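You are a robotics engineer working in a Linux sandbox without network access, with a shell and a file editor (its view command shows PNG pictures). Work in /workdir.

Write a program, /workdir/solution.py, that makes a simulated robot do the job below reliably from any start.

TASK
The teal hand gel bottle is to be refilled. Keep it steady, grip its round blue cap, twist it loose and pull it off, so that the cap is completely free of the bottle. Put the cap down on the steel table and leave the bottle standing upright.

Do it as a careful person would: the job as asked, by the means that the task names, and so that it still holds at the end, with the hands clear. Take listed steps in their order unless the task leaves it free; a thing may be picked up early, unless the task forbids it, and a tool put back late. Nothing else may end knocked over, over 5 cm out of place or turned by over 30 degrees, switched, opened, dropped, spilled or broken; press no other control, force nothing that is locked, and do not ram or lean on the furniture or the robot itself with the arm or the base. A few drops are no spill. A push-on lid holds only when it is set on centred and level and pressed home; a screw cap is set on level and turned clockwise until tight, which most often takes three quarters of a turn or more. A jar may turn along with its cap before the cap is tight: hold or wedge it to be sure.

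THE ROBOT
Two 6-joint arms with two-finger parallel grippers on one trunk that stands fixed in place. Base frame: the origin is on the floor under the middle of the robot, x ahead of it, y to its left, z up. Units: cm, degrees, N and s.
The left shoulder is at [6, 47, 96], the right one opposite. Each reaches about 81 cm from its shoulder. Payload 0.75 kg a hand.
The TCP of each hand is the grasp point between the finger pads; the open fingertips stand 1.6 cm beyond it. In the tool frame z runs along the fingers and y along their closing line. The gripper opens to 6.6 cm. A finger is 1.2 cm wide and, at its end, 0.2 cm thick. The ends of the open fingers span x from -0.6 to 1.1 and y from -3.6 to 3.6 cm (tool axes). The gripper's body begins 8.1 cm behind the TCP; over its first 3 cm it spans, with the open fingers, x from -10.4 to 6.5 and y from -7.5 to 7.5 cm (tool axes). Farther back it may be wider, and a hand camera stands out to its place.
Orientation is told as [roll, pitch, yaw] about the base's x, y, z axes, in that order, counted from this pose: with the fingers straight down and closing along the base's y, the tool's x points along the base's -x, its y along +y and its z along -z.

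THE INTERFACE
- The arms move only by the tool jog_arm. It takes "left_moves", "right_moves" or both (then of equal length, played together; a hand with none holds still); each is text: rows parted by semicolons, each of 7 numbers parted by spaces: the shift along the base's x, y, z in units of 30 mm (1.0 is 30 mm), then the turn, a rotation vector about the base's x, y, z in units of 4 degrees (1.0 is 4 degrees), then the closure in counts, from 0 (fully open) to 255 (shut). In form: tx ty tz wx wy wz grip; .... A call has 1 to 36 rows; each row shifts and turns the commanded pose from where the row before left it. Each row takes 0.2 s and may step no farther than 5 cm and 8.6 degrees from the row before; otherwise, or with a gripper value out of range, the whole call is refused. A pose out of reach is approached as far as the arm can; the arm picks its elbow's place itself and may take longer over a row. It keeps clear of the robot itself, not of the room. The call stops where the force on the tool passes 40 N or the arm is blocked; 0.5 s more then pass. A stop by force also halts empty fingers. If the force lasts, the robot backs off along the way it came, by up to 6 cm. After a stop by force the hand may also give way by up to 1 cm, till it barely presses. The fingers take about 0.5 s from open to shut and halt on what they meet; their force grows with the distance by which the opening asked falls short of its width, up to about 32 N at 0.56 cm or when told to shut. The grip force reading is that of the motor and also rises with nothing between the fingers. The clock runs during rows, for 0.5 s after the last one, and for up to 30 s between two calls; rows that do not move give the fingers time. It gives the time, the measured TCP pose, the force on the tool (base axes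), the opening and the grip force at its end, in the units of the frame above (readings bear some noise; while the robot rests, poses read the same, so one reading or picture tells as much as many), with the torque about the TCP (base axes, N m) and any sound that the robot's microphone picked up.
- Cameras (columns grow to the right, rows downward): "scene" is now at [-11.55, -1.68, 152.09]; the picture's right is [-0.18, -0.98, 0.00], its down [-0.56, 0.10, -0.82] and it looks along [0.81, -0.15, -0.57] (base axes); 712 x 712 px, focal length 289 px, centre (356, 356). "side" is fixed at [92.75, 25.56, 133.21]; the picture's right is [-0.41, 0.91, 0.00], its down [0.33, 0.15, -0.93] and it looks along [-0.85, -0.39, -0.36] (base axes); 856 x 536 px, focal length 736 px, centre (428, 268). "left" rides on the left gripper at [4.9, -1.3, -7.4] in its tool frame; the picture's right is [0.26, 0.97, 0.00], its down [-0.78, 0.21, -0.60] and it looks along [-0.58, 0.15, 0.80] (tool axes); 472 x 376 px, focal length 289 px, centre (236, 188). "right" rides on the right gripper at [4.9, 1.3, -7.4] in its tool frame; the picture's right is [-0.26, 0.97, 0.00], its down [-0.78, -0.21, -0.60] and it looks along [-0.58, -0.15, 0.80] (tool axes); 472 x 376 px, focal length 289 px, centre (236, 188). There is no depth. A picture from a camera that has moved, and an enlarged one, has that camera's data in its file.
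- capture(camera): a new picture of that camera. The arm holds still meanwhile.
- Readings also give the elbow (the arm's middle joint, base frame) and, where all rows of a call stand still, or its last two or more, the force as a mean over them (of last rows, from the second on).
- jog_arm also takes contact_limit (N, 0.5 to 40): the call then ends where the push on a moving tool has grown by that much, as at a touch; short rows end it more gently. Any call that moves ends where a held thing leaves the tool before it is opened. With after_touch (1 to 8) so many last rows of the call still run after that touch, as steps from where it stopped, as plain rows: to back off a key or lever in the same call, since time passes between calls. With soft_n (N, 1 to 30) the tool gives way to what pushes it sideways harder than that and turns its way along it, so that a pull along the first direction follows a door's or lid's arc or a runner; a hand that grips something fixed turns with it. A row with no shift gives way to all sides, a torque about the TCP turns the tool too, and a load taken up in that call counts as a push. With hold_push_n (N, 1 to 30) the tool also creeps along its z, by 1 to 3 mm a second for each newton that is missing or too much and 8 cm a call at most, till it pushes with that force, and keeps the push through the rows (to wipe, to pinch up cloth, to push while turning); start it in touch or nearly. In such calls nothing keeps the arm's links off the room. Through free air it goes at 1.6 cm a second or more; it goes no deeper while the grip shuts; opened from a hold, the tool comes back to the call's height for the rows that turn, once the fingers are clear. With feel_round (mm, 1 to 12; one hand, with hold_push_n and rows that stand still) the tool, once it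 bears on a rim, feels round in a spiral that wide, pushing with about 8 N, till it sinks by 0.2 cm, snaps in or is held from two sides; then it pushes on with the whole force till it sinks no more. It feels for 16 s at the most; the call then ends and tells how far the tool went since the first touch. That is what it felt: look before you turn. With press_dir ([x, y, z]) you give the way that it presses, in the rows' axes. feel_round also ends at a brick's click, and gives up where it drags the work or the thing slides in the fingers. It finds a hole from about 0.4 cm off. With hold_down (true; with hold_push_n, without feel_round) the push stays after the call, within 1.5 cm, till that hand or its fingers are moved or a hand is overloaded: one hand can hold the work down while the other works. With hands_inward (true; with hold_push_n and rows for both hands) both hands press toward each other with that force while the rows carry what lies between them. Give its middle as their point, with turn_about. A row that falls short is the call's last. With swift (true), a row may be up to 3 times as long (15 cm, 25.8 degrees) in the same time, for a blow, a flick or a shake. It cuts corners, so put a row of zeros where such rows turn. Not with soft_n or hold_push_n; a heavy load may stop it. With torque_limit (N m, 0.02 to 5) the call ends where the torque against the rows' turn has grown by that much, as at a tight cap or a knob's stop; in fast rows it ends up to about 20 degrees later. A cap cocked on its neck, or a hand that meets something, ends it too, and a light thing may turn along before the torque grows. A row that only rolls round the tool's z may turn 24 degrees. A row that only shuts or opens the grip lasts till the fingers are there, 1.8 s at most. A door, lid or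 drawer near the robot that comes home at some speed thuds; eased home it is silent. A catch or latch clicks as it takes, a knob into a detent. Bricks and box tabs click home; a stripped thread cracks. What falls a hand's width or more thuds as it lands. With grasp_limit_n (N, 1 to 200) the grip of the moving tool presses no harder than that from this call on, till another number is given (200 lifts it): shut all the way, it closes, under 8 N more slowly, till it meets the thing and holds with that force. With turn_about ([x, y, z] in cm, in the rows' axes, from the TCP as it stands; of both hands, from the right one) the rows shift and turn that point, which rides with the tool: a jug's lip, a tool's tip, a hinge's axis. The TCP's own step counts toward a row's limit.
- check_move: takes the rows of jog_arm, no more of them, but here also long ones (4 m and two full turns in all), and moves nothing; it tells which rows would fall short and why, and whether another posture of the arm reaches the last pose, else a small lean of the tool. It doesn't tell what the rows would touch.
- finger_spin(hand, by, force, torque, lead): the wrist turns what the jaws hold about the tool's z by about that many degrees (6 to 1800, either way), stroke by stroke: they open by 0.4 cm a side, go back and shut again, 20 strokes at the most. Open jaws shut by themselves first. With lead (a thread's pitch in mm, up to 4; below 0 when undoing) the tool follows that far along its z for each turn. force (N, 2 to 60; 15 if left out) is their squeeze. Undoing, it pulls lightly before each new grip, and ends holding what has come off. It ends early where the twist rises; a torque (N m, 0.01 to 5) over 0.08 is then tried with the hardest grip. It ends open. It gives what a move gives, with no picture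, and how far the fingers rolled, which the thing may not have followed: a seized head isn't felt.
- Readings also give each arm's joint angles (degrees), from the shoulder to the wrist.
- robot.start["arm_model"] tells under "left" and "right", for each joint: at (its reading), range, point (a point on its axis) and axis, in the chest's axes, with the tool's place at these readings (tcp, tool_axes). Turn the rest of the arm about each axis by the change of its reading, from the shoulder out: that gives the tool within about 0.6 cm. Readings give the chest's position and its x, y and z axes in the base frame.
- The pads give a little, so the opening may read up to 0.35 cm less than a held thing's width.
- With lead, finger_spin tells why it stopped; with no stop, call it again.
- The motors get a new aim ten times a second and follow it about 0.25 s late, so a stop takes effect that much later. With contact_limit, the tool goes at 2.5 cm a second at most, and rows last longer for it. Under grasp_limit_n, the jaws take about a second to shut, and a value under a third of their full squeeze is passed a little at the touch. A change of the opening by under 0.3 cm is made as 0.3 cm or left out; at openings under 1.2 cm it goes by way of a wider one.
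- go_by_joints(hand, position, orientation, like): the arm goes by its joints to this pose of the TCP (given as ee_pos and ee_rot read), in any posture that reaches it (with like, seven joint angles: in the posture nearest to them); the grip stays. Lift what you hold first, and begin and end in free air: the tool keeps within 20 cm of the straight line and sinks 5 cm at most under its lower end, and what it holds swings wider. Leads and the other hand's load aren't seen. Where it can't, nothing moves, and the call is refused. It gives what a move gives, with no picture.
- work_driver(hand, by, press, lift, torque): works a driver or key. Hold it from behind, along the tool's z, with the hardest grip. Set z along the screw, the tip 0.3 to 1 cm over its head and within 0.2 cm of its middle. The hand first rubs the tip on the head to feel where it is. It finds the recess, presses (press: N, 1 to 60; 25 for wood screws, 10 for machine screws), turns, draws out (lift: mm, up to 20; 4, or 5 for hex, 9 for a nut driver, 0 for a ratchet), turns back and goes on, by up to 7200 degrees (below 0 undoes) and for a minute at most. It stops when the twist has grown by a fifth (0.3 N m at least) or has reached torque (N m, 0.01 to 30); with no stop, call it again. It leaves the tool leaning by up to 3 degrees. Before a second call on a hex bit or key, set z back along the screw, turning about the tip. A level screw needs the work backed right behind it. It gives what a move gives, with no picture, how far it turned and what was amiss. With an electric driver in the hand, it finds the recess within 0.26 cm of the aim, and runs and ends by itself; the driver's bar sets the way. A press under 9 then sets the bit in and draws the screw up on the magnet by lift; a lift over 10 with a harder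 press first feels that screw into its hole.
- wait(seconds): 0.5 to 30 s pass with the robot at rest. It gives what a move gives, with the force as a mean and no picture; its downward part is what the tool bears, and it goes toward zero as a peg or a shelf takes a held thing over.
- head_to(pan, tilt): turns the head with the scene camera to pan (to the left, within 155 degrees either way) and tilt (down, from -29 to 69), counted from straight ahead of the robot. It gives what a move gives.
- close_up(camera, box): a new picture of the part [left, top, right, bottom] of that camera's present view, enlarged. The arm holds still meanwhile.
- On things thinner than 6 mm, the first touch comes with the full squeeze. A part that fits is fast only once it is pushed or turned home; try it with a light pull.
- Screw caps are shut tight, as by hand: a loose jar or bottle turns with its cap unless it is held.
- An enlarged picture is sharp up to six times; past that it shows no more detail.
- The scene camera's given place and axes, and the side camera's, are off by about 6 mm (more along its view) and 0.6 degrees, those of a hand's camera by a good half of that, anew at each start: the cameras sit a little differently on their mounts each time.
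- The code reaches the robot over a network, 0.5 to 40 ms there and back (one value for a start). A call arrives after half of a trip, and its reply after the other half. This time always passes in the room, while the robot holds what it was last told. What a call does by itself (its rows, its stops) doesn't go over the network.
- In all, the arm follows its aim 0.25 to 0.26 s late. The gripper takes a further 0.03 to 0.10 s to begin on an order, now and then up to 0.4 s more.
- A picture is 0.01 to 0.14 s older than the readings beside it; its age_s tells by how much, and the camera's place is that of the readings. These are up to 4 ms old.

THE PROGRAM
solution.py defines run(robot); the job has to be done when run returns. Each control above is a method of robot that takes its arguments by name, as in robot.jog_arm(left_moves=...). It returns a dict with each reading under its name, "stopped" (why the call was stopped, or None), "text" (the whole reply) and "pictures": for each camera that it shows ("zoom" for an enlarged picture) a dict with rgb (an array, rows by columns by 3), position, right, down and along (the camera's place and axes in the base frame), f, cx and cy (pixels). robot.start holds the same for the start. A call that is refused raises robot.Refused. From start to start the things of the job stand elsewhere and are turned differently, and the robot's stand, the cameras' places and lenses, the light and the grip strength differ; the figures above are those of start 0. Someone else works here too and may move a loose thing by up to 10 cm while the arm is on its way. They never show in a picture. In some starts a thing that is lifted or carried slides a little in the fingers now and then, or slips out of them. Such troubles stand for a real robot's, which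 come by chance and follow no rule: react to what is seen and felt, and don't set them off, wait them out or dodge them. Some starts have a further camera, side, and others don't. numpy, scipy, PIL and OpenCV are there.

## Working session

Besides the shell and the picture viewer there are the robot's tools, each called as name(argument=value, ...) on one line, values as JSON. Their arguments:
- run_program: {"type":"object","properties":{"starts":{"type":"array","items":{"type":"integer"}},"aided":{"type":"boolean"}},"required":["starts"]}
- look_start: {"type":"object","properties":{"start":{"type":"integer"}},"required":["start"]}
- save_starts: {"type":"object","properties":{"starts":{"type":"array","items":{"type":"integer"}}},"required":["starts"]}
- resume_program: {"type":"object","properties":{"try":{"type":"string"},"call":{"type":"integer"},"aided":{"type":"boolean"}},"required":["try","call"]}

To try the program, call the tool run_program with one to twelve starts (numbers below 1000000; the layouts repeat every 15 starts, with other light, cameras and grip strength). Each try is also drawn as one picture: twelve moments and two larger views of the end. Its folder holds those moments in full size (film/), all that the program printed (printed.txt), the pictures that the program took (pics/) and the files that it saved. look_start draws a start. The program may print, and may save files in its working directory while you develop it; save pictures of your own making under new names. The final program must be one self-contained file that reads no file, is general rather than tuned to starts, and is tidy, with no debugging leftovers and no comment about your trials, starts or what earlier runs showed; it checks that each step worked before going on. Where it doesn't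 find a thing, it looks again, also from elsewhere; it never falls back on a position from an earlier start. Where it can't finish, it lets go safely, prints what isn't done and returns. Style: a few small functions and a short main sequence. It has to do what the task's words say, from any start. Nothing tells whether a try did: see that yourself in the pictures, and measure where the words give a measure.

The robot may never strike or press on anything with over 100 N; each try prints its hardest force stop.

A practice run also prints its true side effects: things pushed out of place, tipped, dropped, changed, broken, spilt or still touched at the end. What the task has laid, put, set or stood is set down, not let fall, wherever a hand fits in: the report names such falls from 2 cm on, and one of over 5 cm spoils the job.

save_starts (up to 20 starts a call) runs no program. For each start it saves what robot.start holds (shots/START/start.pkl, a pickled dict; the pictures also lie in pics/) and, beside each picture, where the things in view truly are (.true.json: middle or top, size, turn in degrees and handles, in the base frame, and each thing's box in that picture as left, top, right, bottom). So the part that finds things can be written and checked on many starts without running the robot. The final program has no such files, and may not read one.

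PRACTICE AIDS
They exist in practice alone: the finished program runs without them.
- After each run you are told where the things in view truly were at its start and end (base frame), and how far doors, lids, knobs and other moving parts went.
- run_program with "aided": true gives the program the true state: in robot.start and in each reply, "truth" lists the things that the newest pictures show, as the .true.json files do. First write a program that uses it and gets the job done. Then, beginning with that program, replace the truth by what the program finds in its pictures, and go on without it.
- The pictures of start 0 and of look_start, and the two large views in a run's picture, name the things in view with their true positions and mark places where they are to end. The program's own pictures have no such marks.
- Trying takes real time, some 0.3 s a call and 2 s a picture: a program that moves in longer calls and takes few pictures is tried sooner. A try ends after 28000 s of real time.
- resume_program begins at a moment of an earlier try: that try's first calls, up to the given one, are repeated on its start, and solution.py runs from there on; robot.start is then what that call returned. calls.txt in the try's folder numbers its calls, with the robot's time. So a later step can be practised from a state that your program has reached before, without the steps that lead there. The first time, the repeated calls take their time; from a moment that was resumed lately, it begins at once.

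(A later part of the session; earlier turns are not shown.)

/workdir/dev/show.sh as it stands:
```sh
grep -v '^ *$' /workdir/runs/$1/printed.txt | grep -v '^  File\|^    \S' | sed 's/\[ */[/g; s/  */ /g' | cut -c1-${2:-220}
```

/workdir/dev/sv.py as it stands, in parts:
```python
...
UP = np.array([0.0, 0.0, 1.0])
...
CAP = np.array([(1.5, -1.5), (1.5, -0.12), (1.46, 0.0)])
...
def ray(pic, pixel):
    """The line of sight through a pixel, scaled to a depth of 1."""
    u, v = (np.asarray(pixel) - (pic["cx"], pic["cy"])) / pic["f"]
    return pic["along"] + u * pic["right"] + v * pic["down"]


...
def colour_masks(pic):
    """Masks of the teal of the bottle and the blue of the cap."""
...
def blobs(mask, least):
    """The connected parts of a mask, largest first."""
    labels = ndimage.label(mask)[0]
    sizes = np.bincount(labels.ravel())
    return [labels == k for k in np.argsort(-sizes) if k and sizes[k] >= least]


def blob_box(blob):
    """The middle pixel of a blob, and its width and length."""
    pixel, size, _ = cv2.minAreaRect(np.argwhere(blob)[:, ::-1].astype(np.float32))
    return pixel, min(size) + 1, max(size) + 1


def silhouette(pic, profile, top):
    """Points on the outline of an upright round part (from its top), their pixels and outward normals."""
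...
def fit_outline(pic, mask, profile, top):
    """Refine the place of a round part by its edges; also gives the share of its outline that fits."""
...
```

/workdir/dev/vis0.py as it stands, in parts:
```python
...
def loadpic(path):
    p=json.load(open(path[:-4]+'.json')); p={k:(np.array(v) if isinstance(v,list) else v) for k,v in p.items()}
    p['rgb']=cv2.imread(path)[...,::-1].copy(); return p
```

```bash
cd /workdir && bash dev/show.sh 014_start12 200 | sed 's/<twist_off//;s/<hold_bottle//' | cut -c1-150 | awk '($1>=12 && $1<=28) || ($1>=86 && $1<=99)'; echo;  bash dev/show.sh 014_start4 200 | cut -c1-165 | awk '($1>=42 && $1<=54)'; ls runs/014_start0/pics | grep png | tr '\n' ' '
```

```text
13 14s move_to L [54.68 -13.63 99.29] r[-50 85 0] q[44 9 -7 -9] F[11 -10 2] w6.60 o115.58 w6.60 F4 [55.2, -12.6, 95.8] -55 0 | 101.1 -55
14 15s move_to L [54.62 -13.46 98.41] r[-50 84 0] q[45 9 -7 -9] F[20 -19 -6] w6.60 o115.58 w6.60 F3 [55.2, -12.6, 95.8] -55 0 | 101.1 -55
15 16s move_to L [54.6 -13.41 99.19] r[-50 83 0] q[45 13 -4 -13] F[-1 -1 -7] w6.60 o115.59 w6.60 F2 [55.2, -12.6, 95.8] -55 0 | 101.1 -55
16 17s move_to L [54.72 -13.43 100.25] r[-50 83 0] q[44 17 -3 -17] F[-1 0 -7] w6.60 o115.59 w6.60 F3 [55.2, -12.6, 95.8] -55 0 | 101.1 -55
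17 22s press L [54.25 -12.75 97.65] r[-50 86 0] q[51 4 -13 -4] F[2 -5 5] w6.60 o115.61 w6.60 F2 [55.2, -12.6, 95.8] -55 0 | 101.1 -55
18 28s press L [53.95 -12.62 98.66] r[-50 92 0] q[53 3 -21 -3] F[1 -3 19] w5.07 o115.63 w6.60 F2 [55.0, -12.3, 95.8] -62 1 | 101.2 -62
19 30s swing_to<reach_for R [48.25 -19.27 111.19] r[45 50 0] q[94 21 39 -28] F[-1 0 6] w6.60 o98.65 w5.07 F20 [55.0, -12.3, 95.8] -62 1 | 101.2 -62
20 31s move_to<reach_for R [50.17 -17. 105.46] r[45 50 0] q[97 25 30 -32] F[1 0 6] w6.60 o98.65 w5.07 F19 [55.0, -12.3, 95.8] -62 1 | 101.2 -62
22 32s move_to<grip_cap R [55.28 -12.69 102.43] r[32 50 0] q[84 -7 27 9] F[-13 -11 -3] w6.60 o98.65 w5.07 F19 [55.0, -12.3, 95.8] -62 1 | 101.2 -62
23 33s move_to<grip_cap R [55.34 -12.59 102.75] r[32 50 0] q[83 -7 28 9] F[-13 -8 -4] w6.60 o98.64 w5.07 F20 [55.0, -12.3, 95.8] -62 1 | 101.2 -62
25 34s move_to<grip_cap R [55.63 -12.98 102.36] r[32 50 0] q[84 -6 26 8] F[2 3 6] w6.60 o98.64 w5.07 F19 [55.0, -12.3, 95.8] -62 1 | 101.2 -62
26 35s move_to<grip_cap R [55.58 -13.24 101.53] r[32 50 0] q[86 -6 25 8] F[2 2 6] w6.60 o98.64 w5.07 F20 [55.0, -12.3, 95.8] -62 1 | 101.2 -62
27 36s grip<grip_cap R [55.6 -13.19 101.45] r[32 51 0] q[86 -6 24 7] F[5 4 9] w2.79 o98.62 w5.07 F18 [55.0, -12.3, 95.8] -62 0 | 101.2 -62
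28 38s twist_off R [55.35 -12.72 102.51] r[82 52 0] q[65 50 62 -76] F[-13 -1 4] w2.79 o98.62 w5.07 F19 [54.9, -12.3, 95.8] -62 0 | 101.2 -14
86 113s press R [55.4 -13.14 105.47] r[82 51 -1] q[60 47 66 -72] F[-19 -7 -6] w2.82 o98.65 w5.01 F21 [54.8, -12.4, 95.8] -62 0 | [55.0, -12.7, 104.1] 
87 114s grip<withdraw L [53.74 -12.66 97.11] r[-51 91 0] q[54 3 -22 -2] F[0 -1 17] w6.63 o105.59 w2.82 F-5 [54.8, -12.3, 95.8] -62 0 | [55.1, -12.7, 1
88 115s move_to<withdraw L [53.78 -12.6 97.14] r[-50 89 0] q[54 4 -18 -3] F[14 -17 7] w6.60 o105.61 w2.82 F-5 [54.8, -12.3, 95.8] -62 0 | [55.1, -12.7
89 117s move_to<withdraw L [53.83 -12.54 97.23] r[-50 86 0] q[54 5 -14 -5] F[0 0 -1] w6.60 o105.62 w2.82 F-5 [54.7, -12.2, 95.8] -62 0 | [55.1, -12.7,
90 118s move_to<withdraw L [53.8 -12.59 98. ] r[-51 88 0] q[54 3 -16 -2] F[10 -15 -6] w6.60 o105.63 w2.82 F-3 [54.8, -12.3, 96.6] -63 2 | [55.2, -12.7
91 119s move_to<withdraw L [53.9 -12.67 98.71] r[-51 87 0] q[53 3 -14 -3] F[0 0 -12] w6.60 o105.63 w2.82 F-3 [54.8, -12.4, 97.3] -63 1 | [55.2, -12.7,
92 120s move_to<withdraw L [54.05 -12.62 100.98] r[-50 92 0] q[52 4 -18 -4] F[4 -5 -7] w6.60 o105.64 w2.82 F-3 [55.6, -12.7, 95.8] -56 0 | [55.2, -12.
93 122s withdraw L [47.54 -5.05 103.36] r[-50 93 0] q[89 3 -35 -3] F[12 -14 -4] w6.60 o105.63 w2.82 F-3 [55.6, -12.7, 95.8] -56 0 | [55.2, -12.7, 104.
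94 124s withdraw L [47.67 -5.28 111.65] r[-50 93 0] q[83 5 -21 -4] F[0 0 -8] w6.60 o105.61 w2.82 F-2 [55.6, -12.7, 95.8] -56 0 | [55.2, -12.7, 104.2] 
95 127s swing_to<withdraw L [27.83 46.94 115.7 ] r[0 1 0] q[94 0 110 0] F[8 -1 5] w6.60 o105.59 w2.82 F-2 [55.6, -12.7, 95.8] -56 0 | [55.2, -12.7, 10
96 129s move_to R [45.58 -3.76 104.6 ] r[48 43 0] q[78 0 41 -1] F[6 6 -4] w2.82 o115.69 w6.60 F6 [55.6, -12.7, 95.8] -56 0 | [45.0, -3.1, 104.1] -157 
97 131s move_to<set_down R [44.77 -4.26 97.33] r[48 45 -1] q[92 -2 23 1] F[2 0 6] w2.82 o115.67 w6.60 F5 [55.6, -12.7, 95.8] -56 0 | [44.1, -3.4, 96.8
98 132s move_to<set_down R [45.11 -3.87 94.54] r[48 45 -1] q[93 -2 19 2] F[1 0 7] w2.82 o115.67 w6.60 F4 [55.6, -12.7, 95.8] -56 0 | [44.3, -2.9, 94.0
99 136s press<set_down R [44.96 -4.05 91.45] r[48 46 -1] q[96 -3 13 3] F[-3 -4 9] w2.82 o115.65 w6.60 F3 [55.6, -12.7, 95.8] -56 0 | [44.1, -3.0, 90.9

42 71s press<twist_off L [32.38 2.82 104.74] r[-9 40 -1] q[79 -38 68 72] F[-5 16 -7] w2.81 o98.00 w6.19 F25 [32.3, 3.3, 95.8] 57 0 | [32.2, 3.1, 104.0] -1 2
43 72s grip<withdraw R [29.02 4.2 97.59] r[92 86 -2] q[110 -52 -54 32] F[-4 -1 22] w6.62 o104.76 w2.81 F-7 [32.2, 3.3, 95.8] 57 0 | [32.2, 3.1, 104.0] -1 2
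44 73s move_to<withdraw R [28.92 4. 97.55] r[93 83 -1] q[110 -55 -51 35] F[1 3 4] w6.62 o104.82 w2.81 F-5 [32.1, 3.1, 95.8] 57 0 | [32.2, 3.1, 104.0] -1 2
45 75s move_to<withdraw R [28.91 3.89 97.66] r[93 80 2] q[109 -60 -47 43] F[1 0 -10] w6.62 o104.84 w2.81 F-5 [32.1, 2.9, 96.0] 57 4 | [32.3, 3.1, 104.1] -1 2
46 76s move_to<withdraw R [29.18 4.2 100.54] r[92 85 -1] q[109 -55 -50 37] F[1 1 -8] w6.59 o104.87 w2.81 F-3 [31.8, 2.8, 95.8] 53 0 | [32.3, 3.0, 104.1] -1 2
47 78s withdraw R [29.53 -5.19 103.65] r[92 87 -2] q[123 -63 -59 40] F[10 12 -5] w6.59 o104.87 w2.81 F-3 [31.8, 2.8, 95.8] 53 0 | [32.3, 3.0, 104.1] -1 2
48 79s withdraw R [29.59 -5.24 111.52] r[92 86 -1] q[116 -74 -53 58] F[1 0 -9] w6.59 o104.88 w2.81 F-4 [31.8, 2.8, 95.8] 53 0 | [32.3, 3.0, 104.1] -1 2
49 84s swing_to<withdraw R [27.51 -46.98 115.51] r[0 1 0] q[95 0 110 0] F[-3 1 -10] w6.59 o104.89 w2.81 F-2 [31.8, 2.8, 95.8] 53 0 | [32.3, 3.0, 104.1] -1 2
50 85s move_to L [34.81 12.22 105.85] r[-50 44 -1] q[109 1 35 0] F[9 -13 4] w2.81 o115.56 w6.59 F-8 [31.8, 2.8, 95.8] 53 0 | [34.8, 12.5, 105.3] -42 3
51 88s move_to<set_down L [34.43 13.36 96.17] r[-50 45 -1] q[125 7 12 -7] F[2 -3 8] w2.81 o115.60 w6.59 F-5 [31.8, 2.8, 95.8] 53 0 | [34.5, 13.7, 95.6] -42 5
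52 88s move_to<set_down L [34.79 13.09 94.49] r[-50 45 -1] q[126 8 9 -8] F[2 -2 7] w2.81 o115.62 w6.59 F-4 [31.8, 2.8, 95.8] 53 0 | [34.9, 13.4, 93.9] -41 5
53 93s press<set_down L [34.61 13.21 92.35] r[-50 45 -1] q[128 16 5 -16] F[2 -2 6] w2.81 o115.68 w6.59 F-2 [31.8, 2.8, 95.8] 53 0 | [34.7, 13.5, 91.8] -41 5
54 94s grip<set_down L [34.61 13.24 92.31] r[-50 45 -1] q[128 15 5 -15] F[2 1 6] w6.59 o115.69 w6.59 F-2 [31.8, 2.8, 95.8] 53 0 | [34.6, 13.8, 90.8] -47 0
000_left.png 000_right.png 000_scene.png 000_side.png 005_scene.png 006_zoom.png 010_left.png 013_left.png 015_left.png 024_right.png 028_right.png 039_right.png 052_right.png 062_right.png 092_scene.png 093_zoom.png 
```

```bash
cd /workdir && cat > /tmp/v.py <<'E'
import sys,glob; sys.path.insert(0,'dev')
from sv import *; from vis0 import loadpic
out=[]
for f in sorted(glob.glob('runs/014_start0/pics/*_right.png'))[2:4]+sorted(glob.glob('runs/014_start12/pics/*_right.png'))[2:3]+sorted(glob.glob('runs/014_start14/pics/*_left.png'))[4:5]:
    p=loadpic(f); teal,blue=colour_masks(p); b=blobs(blue,150)[0]
    px,_,L=blob_box(b); g=p['position']+ray(p,px)*3*p['f']/L+0.8*UP
    t,sh=fit_outline(p,blue,CAP,g); print(f,g,t,sh)
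    im=p['rgb'][...,::-1].copy()
    for q in silhouette(p,CAP,t)[1]: cv2.circle(im,tuple(int(v) for v in q),1,(0,0,255),-1)
    m=np.dstack([blue,teal,0*teal]).astype(np.uint8)*255
    out.append(np.vstack([im[:200,100:400],m[:200,100:400]]))
cv2.imwrite('/tmp/a.png',np.hstack(out))
E
python3 /tmp/v.py
```

```text
runs/014_start0/pics/028_right.png [ 48.74  -4.53 102.26] [ 49.68  -4.44 102.13] 0.963855421686747
runs/014_start0/pics/039_right.png [ 49.5   -4.52 101.97] [ 48.22  -4.31 102.52] 0.5365853658536586
runs/014_start12/pics/028_right.png [ 55.18 -13.31 101.2 ] [ 55.49 -13.23 101.51] 0.6829268292682927
runs/014_start14/pics/046_left.png [ 52.86   2.03 102.21] [ 52.84   2.01 102.35] 0.7926829268292683
```

View /tmp/a.png

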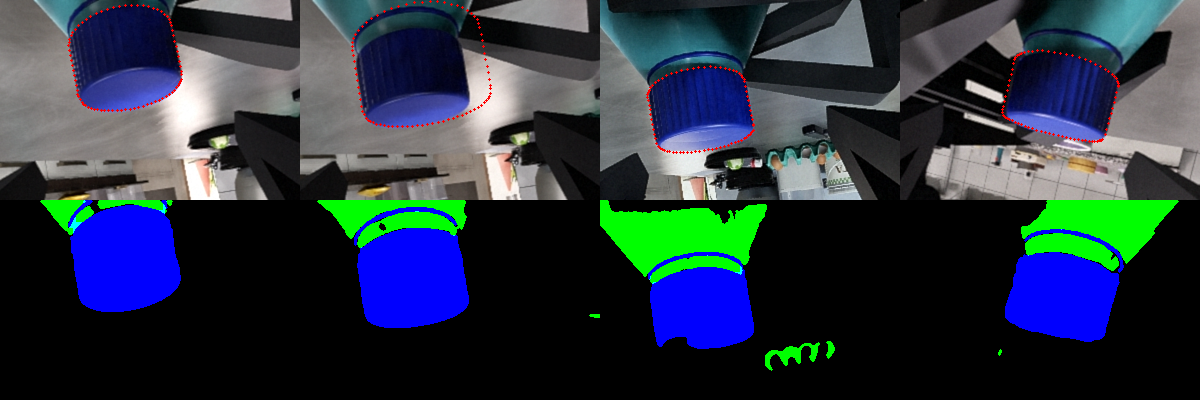

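```bash
cd /workdir && cat dev/p1_head.py dev/p2_vision.py
```

```text
"""Unscrew the blue cap of the teal gel bottle and put it down on the table.

The bottle is wider than the jaws, so the farther hand comes in level, pinches the bottle's conical
shoulder and bears down on it. The nearer hand takes the cap at a slant and swings round the
bottle's axis, stroke by stroke, until a light pull lifts the cap off. Each hand measures the cap
with its own camera, so the errors of its readings cancel. Units: cm, degrees and N.
"""
from collections import namedtuple

import cv2
import numpy as np
from scipy import ndimage
from scipy.optimize import least_squares
from scipy.spatial.transform import Rotation

UP = np.array([0.0, 0.0, 1.0])
SHOULDER = {"left": np.array([6.0, 47.0, 96.0]), "right": np.array([6.0, -47.0, 96.0])}
FINGERS_DOWN = np.diag([-1.0, 1.0, -1.0])
OPEN, SHUT = 0, 255
HAND_LENGTH = 20.0                # from the wrist to the TCP
PAD = np.array([0.35, 0.0, 0.1])  # the middle of the pads, in the tool frame
EASY_SPAN = 54.0                  # from shoulder to wrist; a straighter arm trips the force stop
HANDS_APART = 82.0                # the least angle between the two hands, seen from above
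TABLE_TILT = 45.0                 # the flattest hand whose camera stays off the table

# Outlines as (radius, height) rings. The bottle and the cap are both placed by the middle of the cap's top.
BODY = np.array([(3.4, -11.9), (3.55, -11.4), (3.55, -5.9), (3.39, -5.22), (1.4, -1.81)])
CAP = np.array([(1.5, -1.5), (1.5, -0.12), (1.46, 0.0)])
BOTTLE_HEIGHT, CAP_HEIGHT = 11.9, 1.6
# Outline of an open fingertip as its hand's camera sees it, in the tool frame.
FINGER_EDGE = np.array([(1.3, 4.76, -1.02), (0.92, 3.26, 1.48), (-0.2, 3.34, 1.6), (-0.65, 3.34, -0.9)])

CELL = 0.5
GRID = np.stack(np.meshgrid(np.arange(0, 90, CELL), np.arange(-70, 70, CELL), indexing="ij"), -1)

Scene = namedtuple("Scene", "bottle cap capped room")


class Retry(Exception):
    """A step did not work as planned."""


# ---------------------------------------------------------------- seeing

def unit(v):
    return v / np.linalg.norm(v, axis=-1, keepdims=True)


def project(pic, points):
    d = points - pic["position"]
    flat = np.stack([d @ pic["right"], d @ pic["down"]], -1) / np.maximum(d @ pic["along"], 0.5)[..., None]
    return flat * pic["f"] + (pic["cx"], pic["cy"])


def ray(pic, pixel):
    """The line of sight through a pixel, scaled to a depth of 1."""
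    u, v = (np.asarray(pixel) - (pic["cx"], pic["cy"])) / pic["f"]
    return pic["along"] + u * pic["right"] + v * pic["down"]


def sample(image, pixels):
    return cv2.remap(image.astype(np.float32), pixels.astype(np.float32), None, cv2.INTER_LINEAR,
                     borderMode=cv2.BORDER_REPLICATE)


def blur(image, sigma=1.0):
    return cv2.GaussianBlur(image.astype(np.float32), (0, 0), sigma)


def colour_masks(pic):
    """Masks of the teal of the bottle and the blue of the cap."""
    r, g, b = blur(pic["rgb"], 0.8).transpose(2, 0, 1)
    blue = (b - np.maximum(r, g) > 0.22 * b + 6) & (g - r < 0.4 * (b - r)) & (r - g < 0.12 * (b - g))
    teal = (np.minimum(g, b) - r > 0.21 * np.maximum(g, b) + 5) & ~blue
    blue = cv2.morphologyEx(blue.astype(np.uint8), cv2.MORPH_CLOSE, np.ones((7, 7)))
    return ndimage.binary_opening(teal), ndimage.binary_opening(blue)


def blobs(mask, least):
    """The connected parts of a mask, largest first."""
    labels = ndimage.label(mask)[0]
    sizes = np.bincount(labels.ravel())
    return [labels == k for k in np.argsort(-sizes) if k and sizes[k] >= least]


def blob_box(blob):
    """The middle pixel of a blob, and its width and length."""
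    pixel, size, _ = cv2.minAreaRect(np.argwhere(blob)[:, ::-1].astype(np.float32))
    return pixel, min(size) + 1, max(size) + 1


def silhouette(pic, profile, top):
    """Points on the outline of an upright round part (from its top), their pixels and outward normals."""
    angle = np.linspace(0, 2 * np.pi, 60, endpoint=False)
    rings = np.concatenate([np.c_[r * np.cos(angle), r * np.sin(angle), z + 0 * angle] for r, z in profile])
    hull = cv2.convexHull(project(pic, top + rings).astype(np.float32), returnPoints=False)[:, 0]
    hull = np.r_[hull, hull[0]]
    run = np.r_[0, np.linalg.norm(np.diff(rings[hull], axis=0), axis=1).cumsum()]
    points = np.stack([np.interp(np.arange(0, run[-1], 0.15), run, c) for c in rings[hull].T], 1)
    pixels = project(pic, top + points)
    tangent = unit(np.roll(pixels, -1, 0) - np.roll(pixels, 1, 0))
    return points, pixels, np.c_[tangent[:, 1], -tangent[:, 0]]


def find_edges(image, mask, pixels, normals, reach):
    """Along each normal, the sharpest step out of the mask, and whether there is a clear one."""
    line = pixels[:, None] + np.arange(-reach - 6, reach + 6.1, 0.5)[:, None] * normals[:, None]
    colour, inside = sample(image, line), sample(mask, line)
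    step = np.linalg.norm(colour[:, 14:-10] - colour[:, 10:-14], axis=2)
    step *= np.maximum(inside[:, :-24], inside[:, 6:-18]) * (1 - inside[:, 20:-4])
    rows, best = np.arange(len(line)), step.argmax(1)
    edges = line[rows, best + 12]
    in_view = ((edges > 3) & (edges < np.array(mask.shape[::-1]) - 4)).all(1)
    return edges, in_view & (step[rows, best] > 15)


def fit_outline(pic, mask, profile, top):
    """Refine the place of a round part by its edges; also gives the share of its outline that fits."""
    image = blur(pic["rgb"])
    scale = pic["f"] / np.linalg.norm(top - pic["position"])

    def misses(top):
        return ((project(pic, top + points) - edges) * normals).sum(1)

    for reach in np.maximum(3, profile[0, 0] * scale * np.array([0.5, 0.35, 0.25, 0.15, 0.1, 0.05, 0.05])):
        points, pixels, normals = silhouette(pic, profile, top)
        edges, clear = find_edges(image, mask, pixels, normals, int(reach))
        if clear.sum() < 15:
            return top, 0.0
        top = least_squares(lambda x: misses(x)[clear], top, loss="cauchy", f_scale=reach / 4, max_nfev=10).x
    return top, np.mean(clear & (abs(misses(top)) < 1.0 + 0.03 * scale))


def find_bottle(pic):
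    """The place of the bottle, if the picture shows it standing upright."""
    teal = colour_masks(pic)[0]
    for blob in blobs(teal, 200)[:5]:
        pixel, width, _ = blob_box(blob)
        middle = pic["position"] + ray(pic, pixel) * 2 * BODY[:, 0].max() * pic["f"] / width
        top, share = fit_outline(pic, teal, BODY, middle + 0.58 * BOTTLE_HEIGHT * UP)
        if share > 0.45 and min(np.linalg.norm(top - shoulder) for shoulder in SHOULDER.values()) < 85:
            return top
    return None


def find_cap(pic, expected, within):
    """The place of the cap in a close view, if it is near where it was expected."""
    blue = colour_masks(pic)[1]
    for blob in blobs(blue, 150)[:4]:
        pixel, _, length = blob_box(blob)
        middle = pic["position"] + ray(pic, pixel) * 2 * CAP[0, 0] * pic["f"] / length
        top, share = fit_outline(pic, blue, CAP, middle + CAP_HEIGHT / 2 * UP)
        if share > 0.4 and np.linalg.norm(top - expected) < within:
            return top
    return None


def find_loose_cap(pic, bottle):
    """The place of a cap that lies on the table near the bottle, or None."""
    for blob in blobs(colour_masks(pic)[1], 20):
        pixel, _, length = blob_box(blob)
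        sight = ray(pic, pixel)
        depth = (bottle[2] - BOTTLE_HEIGHT + CAP_HEIGHT / 2 - pic["position"][2]) / sight[2]
        middle = pic["position"] + depth * sight
        if 2.2 < length * depth / pic["f"] < 4.4 and np.linalg.norm(middle - bottle) < 45:
            return middle + CAP_HEIGHT / 2 * UP
    return None


def camera_offset(pic, position, axes):
    """How far a hand's camera sits from its given place (tool frame), by its view of the open fingers."""
    t = np.linspace(0.08, 0.92, 10)[:, None]
    points, ahead = [], []
    for side in (-1, 1):
        corners = FINGER_EDGE * (1, side, 1)
        for a, b in zip(corners, corners[1:]):
            points.append(a + t * (b - a))
            ahead.append(points[-1] + 0.01 * side * (b - a))
    points, ahead = (position + np.concatenate(p) @ axes.T for p in (points, ahead))
    normals = unit(project(pic, ahead) - project(pic, points))[:, ::-1] * (-1, 1)
    light = blur(np.log(pic["rgb"].max(2) + 20.0))
    best = np.zeros(3)
    for step, gap in ((0.1, 3.0), (0.02, 1.0)):
        offsets = best + step * (np.indices((25, 25, 25)).reshape(3, -1).T - 12)
        pixels = project(pic, points - (offsets @ axes.T)[:, None])
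        contrast = sample(light, pixels + gap * normals) - sample(light, pixels - gap * normals)
        score = np.tanh(2 * contrast).mean(1)
        best = offsets[score.argmax()]
    return best, score.max()


def sharp_edges(pic, ignore):
    """A mask of outlines in the picture; it leaves out the scratches and soft glare of steel."""
    light = np.log(pic["rgb"].mean(2, dtype=np.float32) + 15)
    edges = np.zeros(light.shape, bool)
    for image, weak, strong in ((cv2.medianBlur(light, 5), 0.02, 0.06), (light, 0.06, 0.09)):
        sharp = np.hypot(*np.gradient(blur(image, 0.6) - blur(image, 4))) * ~ignore
        edges |= ndimage.binary_propagation(sharp > strong, np.ones((3, 3)), sharp > weak)
    edges[[0, -1]] = edges[:, [0, -1]] = True
    return edges


def free_table(pic, bottle):
    """For each point of GRID, how far the bare top that the bottle stands on goes on around it."""
    hidden = np.zeros(pic["rgb"].shape[:2], np.uint8)
    for profile in (BODY, CAP):
        cv2.fillConvexPoly(hidden, silhouette(pic, profile + (1.5, 0), bottle)[1].astype(np.int32), 1)
    hidden = cv2.dilate(hidden, np.ones((9, 9))) > 0
    pixels = project(pic, np.insert(GRID, 2, bottle[2] - BOTTLE_HEIGHT, axis=2))
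    edges, hidden = sample(sharp_edges(pic, hidden), pixels) > 0.3, sample(hidden, pixels) > 0
    edges[[0, -1]] = edges[:, [0, -1]] = True
    labels = ndimage.label(ndimage.distance_transform_edt(~edges & ~hidden, CELL) > 2.5)[0]
    around = labels[np.linalg.norm(GRID - bottle[:2], axis=2) < 14]
    table = (labels > 0) & (labels == np.bincount(around, around > 0).argmax())
    table = ndimage.distance_transform_edt(~table, CELL) <= 2.5
    footprint = np.linalg.norm(GRID - bottle[:2], axis=2) < BODY[:, 0].max()
    table = ndimage.distance_transform_edt(~(table | footprint), CELL) <= 8
    table = (ndimage.distance_transform_edt(table, CELL) > 8) & ~edges
    return ndimage.distance_transform_edt(table, CELL) * ~hidden
```

```bash
cd /workdir && cat dev/p3_hand.py dev/p4_job.py
```

```text
# ---------------------------------------------------------------- moving

def level(heading):
    """The horizontal direction of a heading."""
    heading = np.radians(heading)
    return np.stack([np.cos(heading), np.sin(heading), 0 * heading], -1)


def aim(point, heading, tilt, back=0.0, up=0.0):
    """The pose with the pads at a point, or back and up from it; tilt raises the fingers from straight down."""
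    axes = Rotation.from_euler("yz", [-tilt, heading], degrees=True).as_matrix() @ FINGERS_DOWN
    return point - back * level(heading) + up * UP - axes @ PAD, axes


class Hand:
    """One arm with its gripper and camera."""

    def __init__(self, robot, side):
        self.robot, self.side = robot, side
        self.shoulder = SHOULDER[side]
        self.sign = np.sign(self.shoulder[1])
        self.closure = OPEN
        self.has_cap = False
        self.camera_shift = np.zeros(3), 0.0
        self.read(robot.start)

    def read(self, reply):
        self.position = np.array(reply[f"{self.side}_ee_pos"])
        turn = Rotation.from_euler("xyz", reply[f"{self.side}_ee_rot"], degrees=True)
        self.axes = turn.as_matrix() @ FINGERS_DOWN
        self.width = reply[f"{self.side}_gripper_width"]
        if self.has_cap and self.width < 1:
            self.has_cap = False
            raise Retry("the cap slipped out of the fingers")

    def heading(self, point):
        """The heading from the shoulder to a point."""
        return np.degrees(np.arctan2(point[..., 1] - self.shoulder[1], point[..., 0] - self.shoulder[0]))

    def facing(self):
        return np.degrees(np.arctan2(-self.axes[0, 1], self.axes[1, 1]))

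    def distance(self, point):
        return np.linalg.norm(point[..., :2] - self.shoulder[:2], axis=-1)

    def span(self, point, heading, tilt):
        """How far the wrist would be from the shoulder."""
        fingers = np.sin(np.radians(tilt)) * level(heading) - np.cos(np.radians(tilt)) * UP
        return np.linalg.norm(point - HAND_LENGTH * fingers - self.shoulder, axis=-1)

    def play(self, row, count, **options):
        row = " ".join(f"{v:.4f}" for v in row) + f" {self.closure}"
        self.read(self.robot.jog_arm(**{f"{self.side}_moves": ";".join([row] * count)}, **options))

    def jog(self, shift=(0, 0, 0), turn=(0, 0, 0), step=2.0):
        """Shift and turn the commanded pose, by at most step cm in a row."""
        count = int(np.clip(np.ceil(max(np.linalg.norm(shift) / step, np.linalg.norm(turn) / 6)), 1, 36))
        self.play(np.r_[np.divide(shift, 3), np.divide(turn, 4)] / count, count)

    def move_to(self, position, axes, within=0.5, step=2.0):
        """Go to a pose, correcting for sag and friction until the readings agree with it."""
        for _ in range(10):
            shift, turn = position - self.position, Rotation.from_matrix(axes @ self.axes.T).as_rotvec(degrees=True)
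            aligned = np.linalg.norm(turn) < 4
            if aligned and np.linalg.norm(shift) < within:
                return
            self.jog(shift, turn * (not aligned), step)
        if np.linalg.norm(position - self.position) > within + 0.5:
            raise Retry(f"the {self.side} hand did not get where it should")

    def swing_to(self, position, axes):
        """A long move through free air, with the elbow up and the wrist untwisted."""
        angles = Rotation.from_matrix(axes @ FINGERS_DOWN).as_euler("xyz", degrees=True)
        like = [float(-self.sign * self.heading(position)), 10, 0, 90, 0, 40, 0]
        self.read(self.robot.go_by_joints(hand=self.side, position=position.tolist(),
                                          orientation=angles.tolist(), like=like))
        if np.linalg.norm(position - self.position) > 5:
            raise Retry(f"the {self.side} arm was stopped on its way")

    def press(self, way, force, seconds, **options):
        """Creep up (way 1) or down (-1) until the hand bears with that force; gives how far it went.

        The soft arm bends along a slant, so the push follows that slant to keep the force upright."""
        start = self.position[2]
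        direction = way * unit(UP + 0.1 * level(self.heading(self.position)))
        self.play(np.zeros(6), int(5 * seconds), hold_push_n=force, press_dir=direction.tolist(), **options)
        return way * (self.position[2] - start)

    def grip(self, closure):
        self.closure, self.has_cap = closure, False
        self.jog()

    def sight(self, expected, within):
        """Measure the cap anew in this hand's readings; the fingertips show where the camera truly sits."""
        for _ in range(2):
            pic = self.robot.capture(camera=self.side)["pictures"][self.side]
            self.camera_shift = max(self.camera_shift, camera_offset(pic, self.position, self.axes), key=lambda s: s[1])
            cap = find_cap({**pic, "position": pic["position"] + self.axes @ self.camera_shift[0]}, expected, within)
            if cap is not None:
                return cap
        raise Retry("the cap is not where it was seen")

    def withdraw(self):
        """Let go, draw the hand clear of the table and park it."""
        if self.closure != OPEN:
            self.grip(OPEN)
        if self.position[2] < 108:
            self.move_to(self.position + 3 * UP, self.axes, within=1.2, step=0.7)
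            self.jog(10 * unit(0.1 * UP - self.axes[:, 2]))
            self.jog(max(0, 112 - self.position[2]) * UP)
        parking = aim(self.shoulder, 0, 0, back=-21, up=20)
        if np.linalg.norm(parking[0] - self.position) > 3:
            self.swing_to(*parking)


# ---------------------------------------------------------------- looking and planning

def views(robot, hands):
    """Pictures of the table with their cameras' names: from the head, then from each raised hand."""
    for pan, tilt in ((0, 46), (30, 42), (-30, 42), (0, 30)):
        robot.head_to(pan=pan, tilt=tilt)
        yield "scene", robot.capture(camera="scene")["pictures"]["scene"]
    for hand in hands:
        hand.swing_to(*aim(hand.shoulder, -42 * hand.sign, 12, back=-25, up=28))
        yield hand.side, robot.capture(camera=hand.side)["pictures"][hand.side]


def inspect(robot, camera, pic, bottle):
    """From an enlarged picture: the bottle's exact place, and whether the cap is on it."""
    middle = bottle - BOTTLE_HEIGHT / 2 * UP
    half = 13 * pic["f"] / np.linalg.norm(middle - pic["position"])
    box = (project(pic, middle) + [[-half], [half]]).clip(0, np.array(pic["rgb"].shape[1::-1]))
    zoom = robot.close_up(camera=camera, box=box.astype(int).ravel().tolist())["pictures"]["zoom"]
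    teal, blue = colour_masks(zoom)
    bottle = fit_outline(zoom, teal, BODY, bottle)[0]
    return bottle, sample(blue, project(zoom, bottle + 0.7 * silhouette(zoom, CAP, bottle)[0][None])).mean() > 0.5


def survey(robot, hands):
    """Clear the view, then find the standing bottle, its cap and the free room on the table."""
    for hand in hands:
        hand.withdraw()
    trouble = "the bottle is not seen standing upright"
    for camera, pic in views(robot, hands):
        bottle = find_bottle(pic)
        if bottle is not None:
            bottle, capped = inspect(robot, camera, pic, bottle)
            cap = bottle if capped else find_loose_cap(pic, bottle)
            if cap is not None:
                return Scene(bottle, cap, capped, free_table(pic, bottle))
            trouble = "the cap is seen neither on the bottle nor on the table"
    raise Retry(trouble)


def beyond(value, limit):
    return np.maximum(value - limit, 0)


def clearance(point, heading, bottle):
    """How far a slanted hand at a point stays from the bottle."""
    return np.min([np.linalg.norm((point - back * level(heading) - bottle)[..., :2], axis=-1) - width
                   for back, width in ((0, 7.2), (7, 11), (16, 9))], axis=0)


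def cap_spot(hand, scene):
    """A place for the cap: near the bottle but clear of it, in easy reach, and well inside the bare top."""
    spots = np.insert(GRID, 2, scene.bottle[2] - BOTTLE_HEIGHT + CAP_HEIGHT, axis=2)
    headings = hand.heading(spots)
    cost = (np.linalg.norm(GRID - scene.bottle[:2], axis=2) + beyond(12, scene.room) ** 2 / 2
            + 20 * beyond(4, clearance(spots, headings, scene.bottle))
            + 20 * beyond(hand.span(spots + 14 * UP, headings, TABLE_TILT), EASY_SPAN))
    return spots[np.unravel_index(cost.argmin(), cost.shape)]


def sweep(turner, cap, tilt, holder):
    """The first and last heading of a stroke: as far as the arm reaches and the holding hand allows."""
    headings = turner.heading(cap) + np.arange(-50, 51)
    spans = turner.span(cap, headings, tilt)
    free = (spans < max(EASY_SPAN, spans.min() + 2)) & (abs(headings - holder.facing()) > HANDS_APART)
    if free.sum() < 20:
        raise Retry("there is no room to twist the cap")
    return headings[free][[0, -1]]


# ---------------------------------------------------------------- the steps

def hold_bottle(hand, cap):
    """Reach in level, turned away from the other arm, then pinch the bottle's shoulder and bear down on it."""
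    tilt = np.interp(hand.distance(cap), [68, 77], [82, 87])
    headings = hand.heading(cap) - hand.sign * np.arange(31)
    heading = headings[abs(hand.span(cap, headings, tilt) - 51).argmin()]
    hand.swing_to(*aim(cap, heading, tilt, back=18, up=7))
    for back, up, within, doubt in ((16, -1, 1.5, 5), (6, -1, 0.8, 3), (0, -1.3, 0.6, 2)):
        hand.move_to(*aim(cap, heading, tilt, back, up), within)
        cap = hand.sight(cap, doubt)
    hand.move_to(*aim(cap, heading, tilt, up=-2.3), within=0.4, step=0.7)
    hand.press(-1, 8, seconds=4)
    hand.closure = SHUT
    hand.press(-1, 16, seconds=4, hold_down=True)
    if not 5 < hand.width < 6.55:
        raise Retry("the fingers missed the bottle's shoulder")


def reach_for(hand, cap, heading, tilt):
    """Bring the open hand near the cap, and measure the cap from there."""
    hand.swing_to(*aim(cap, heading, tilt, back=10, up=max(9, 111 - cap[2])))
    hand.move_to(*aim(cap, heading, tilt, back=7, up=3), within=1.2)
    return hand.sight(cap, 5)


def grip_cap(hand, cap, heading, tilt):
    """Come down on the cap and shut the fingers; gives the cap's place."""
    hand.move_to(*aim(cap, heading, tilt, up=1.3), within=0.7)
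    cap = hand.sight(cap, 2.5)
    hand.move_to(*aim(cap, heading, tilt, up=-0.35), within=0.3, step=0.7)
    hand.grip(SHUT)
    if not 1.2 < hand.width < 3.3:
        raise Retry("the fingers missed the cap")
    return cap


def twist_off(turner, holder, cap):
    """Turn the cap counter-clockwise, with a light pull after each stroke, until it comes away."""
    tilt = np.interp(turner.distance(cap), [50, 69], [37, 62])
    cap = reach_for(turner, cap, turner.heading(cap) - 10 * turner.sign, tilt)
    first, last = sweep(turner, cap, tilt, holder)
    for turned in np.arange(0, 1100, last - first):
        cap = grip_cap(turner, cap, first, tilt)
        turner.jog(turn=(last - first) * UP)
        if turner.press(1, np.interp(turned, [300, 700], [5, 14]), seconds=2.4) > 1.2 and turner.width > 2:
            turner.has_cap = True
            return
        turner.grip(OPEN)
    raise Retry("the cap does not come loose")


def set_down(hand, spot, heading):
    """Lower the cap until the table bears it, and let go."""
    hand.move_to(*aim(spot, heading, TABLE_TILT, up=2.5), within=1.0, step=1.5)
    hand.press(-1, 4, seconds=4)
    if hand.position[2] > spot[2] + 2:
        raise Retry("the cap did not reach the table")
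    hand.grip(OPEN)


def run(robot):
    hands = [Hand(robot, side) for side in SHOULDER]
    scene = survey(robot, hands)
    turner, holder = sorted(hands, key=lambda hand: hand.distance(scene.bottle))
    hold_bottle(holder, scene.bottle)
    twist_off(turner, holder, scene.bottle)
    holder.withdraw()
    spot = cap_spot(turner, scene)
    print("SPOT", spot)
    heading = turner.heading(spot)
    turner.move_to(*aim(np.r_[spot[:2], scene.bottle[2] + 4], heading, TABLE_TILT), within=2)
    set_down(turner, spot, heading)
    print(survey(robot, hands)[:3])
```

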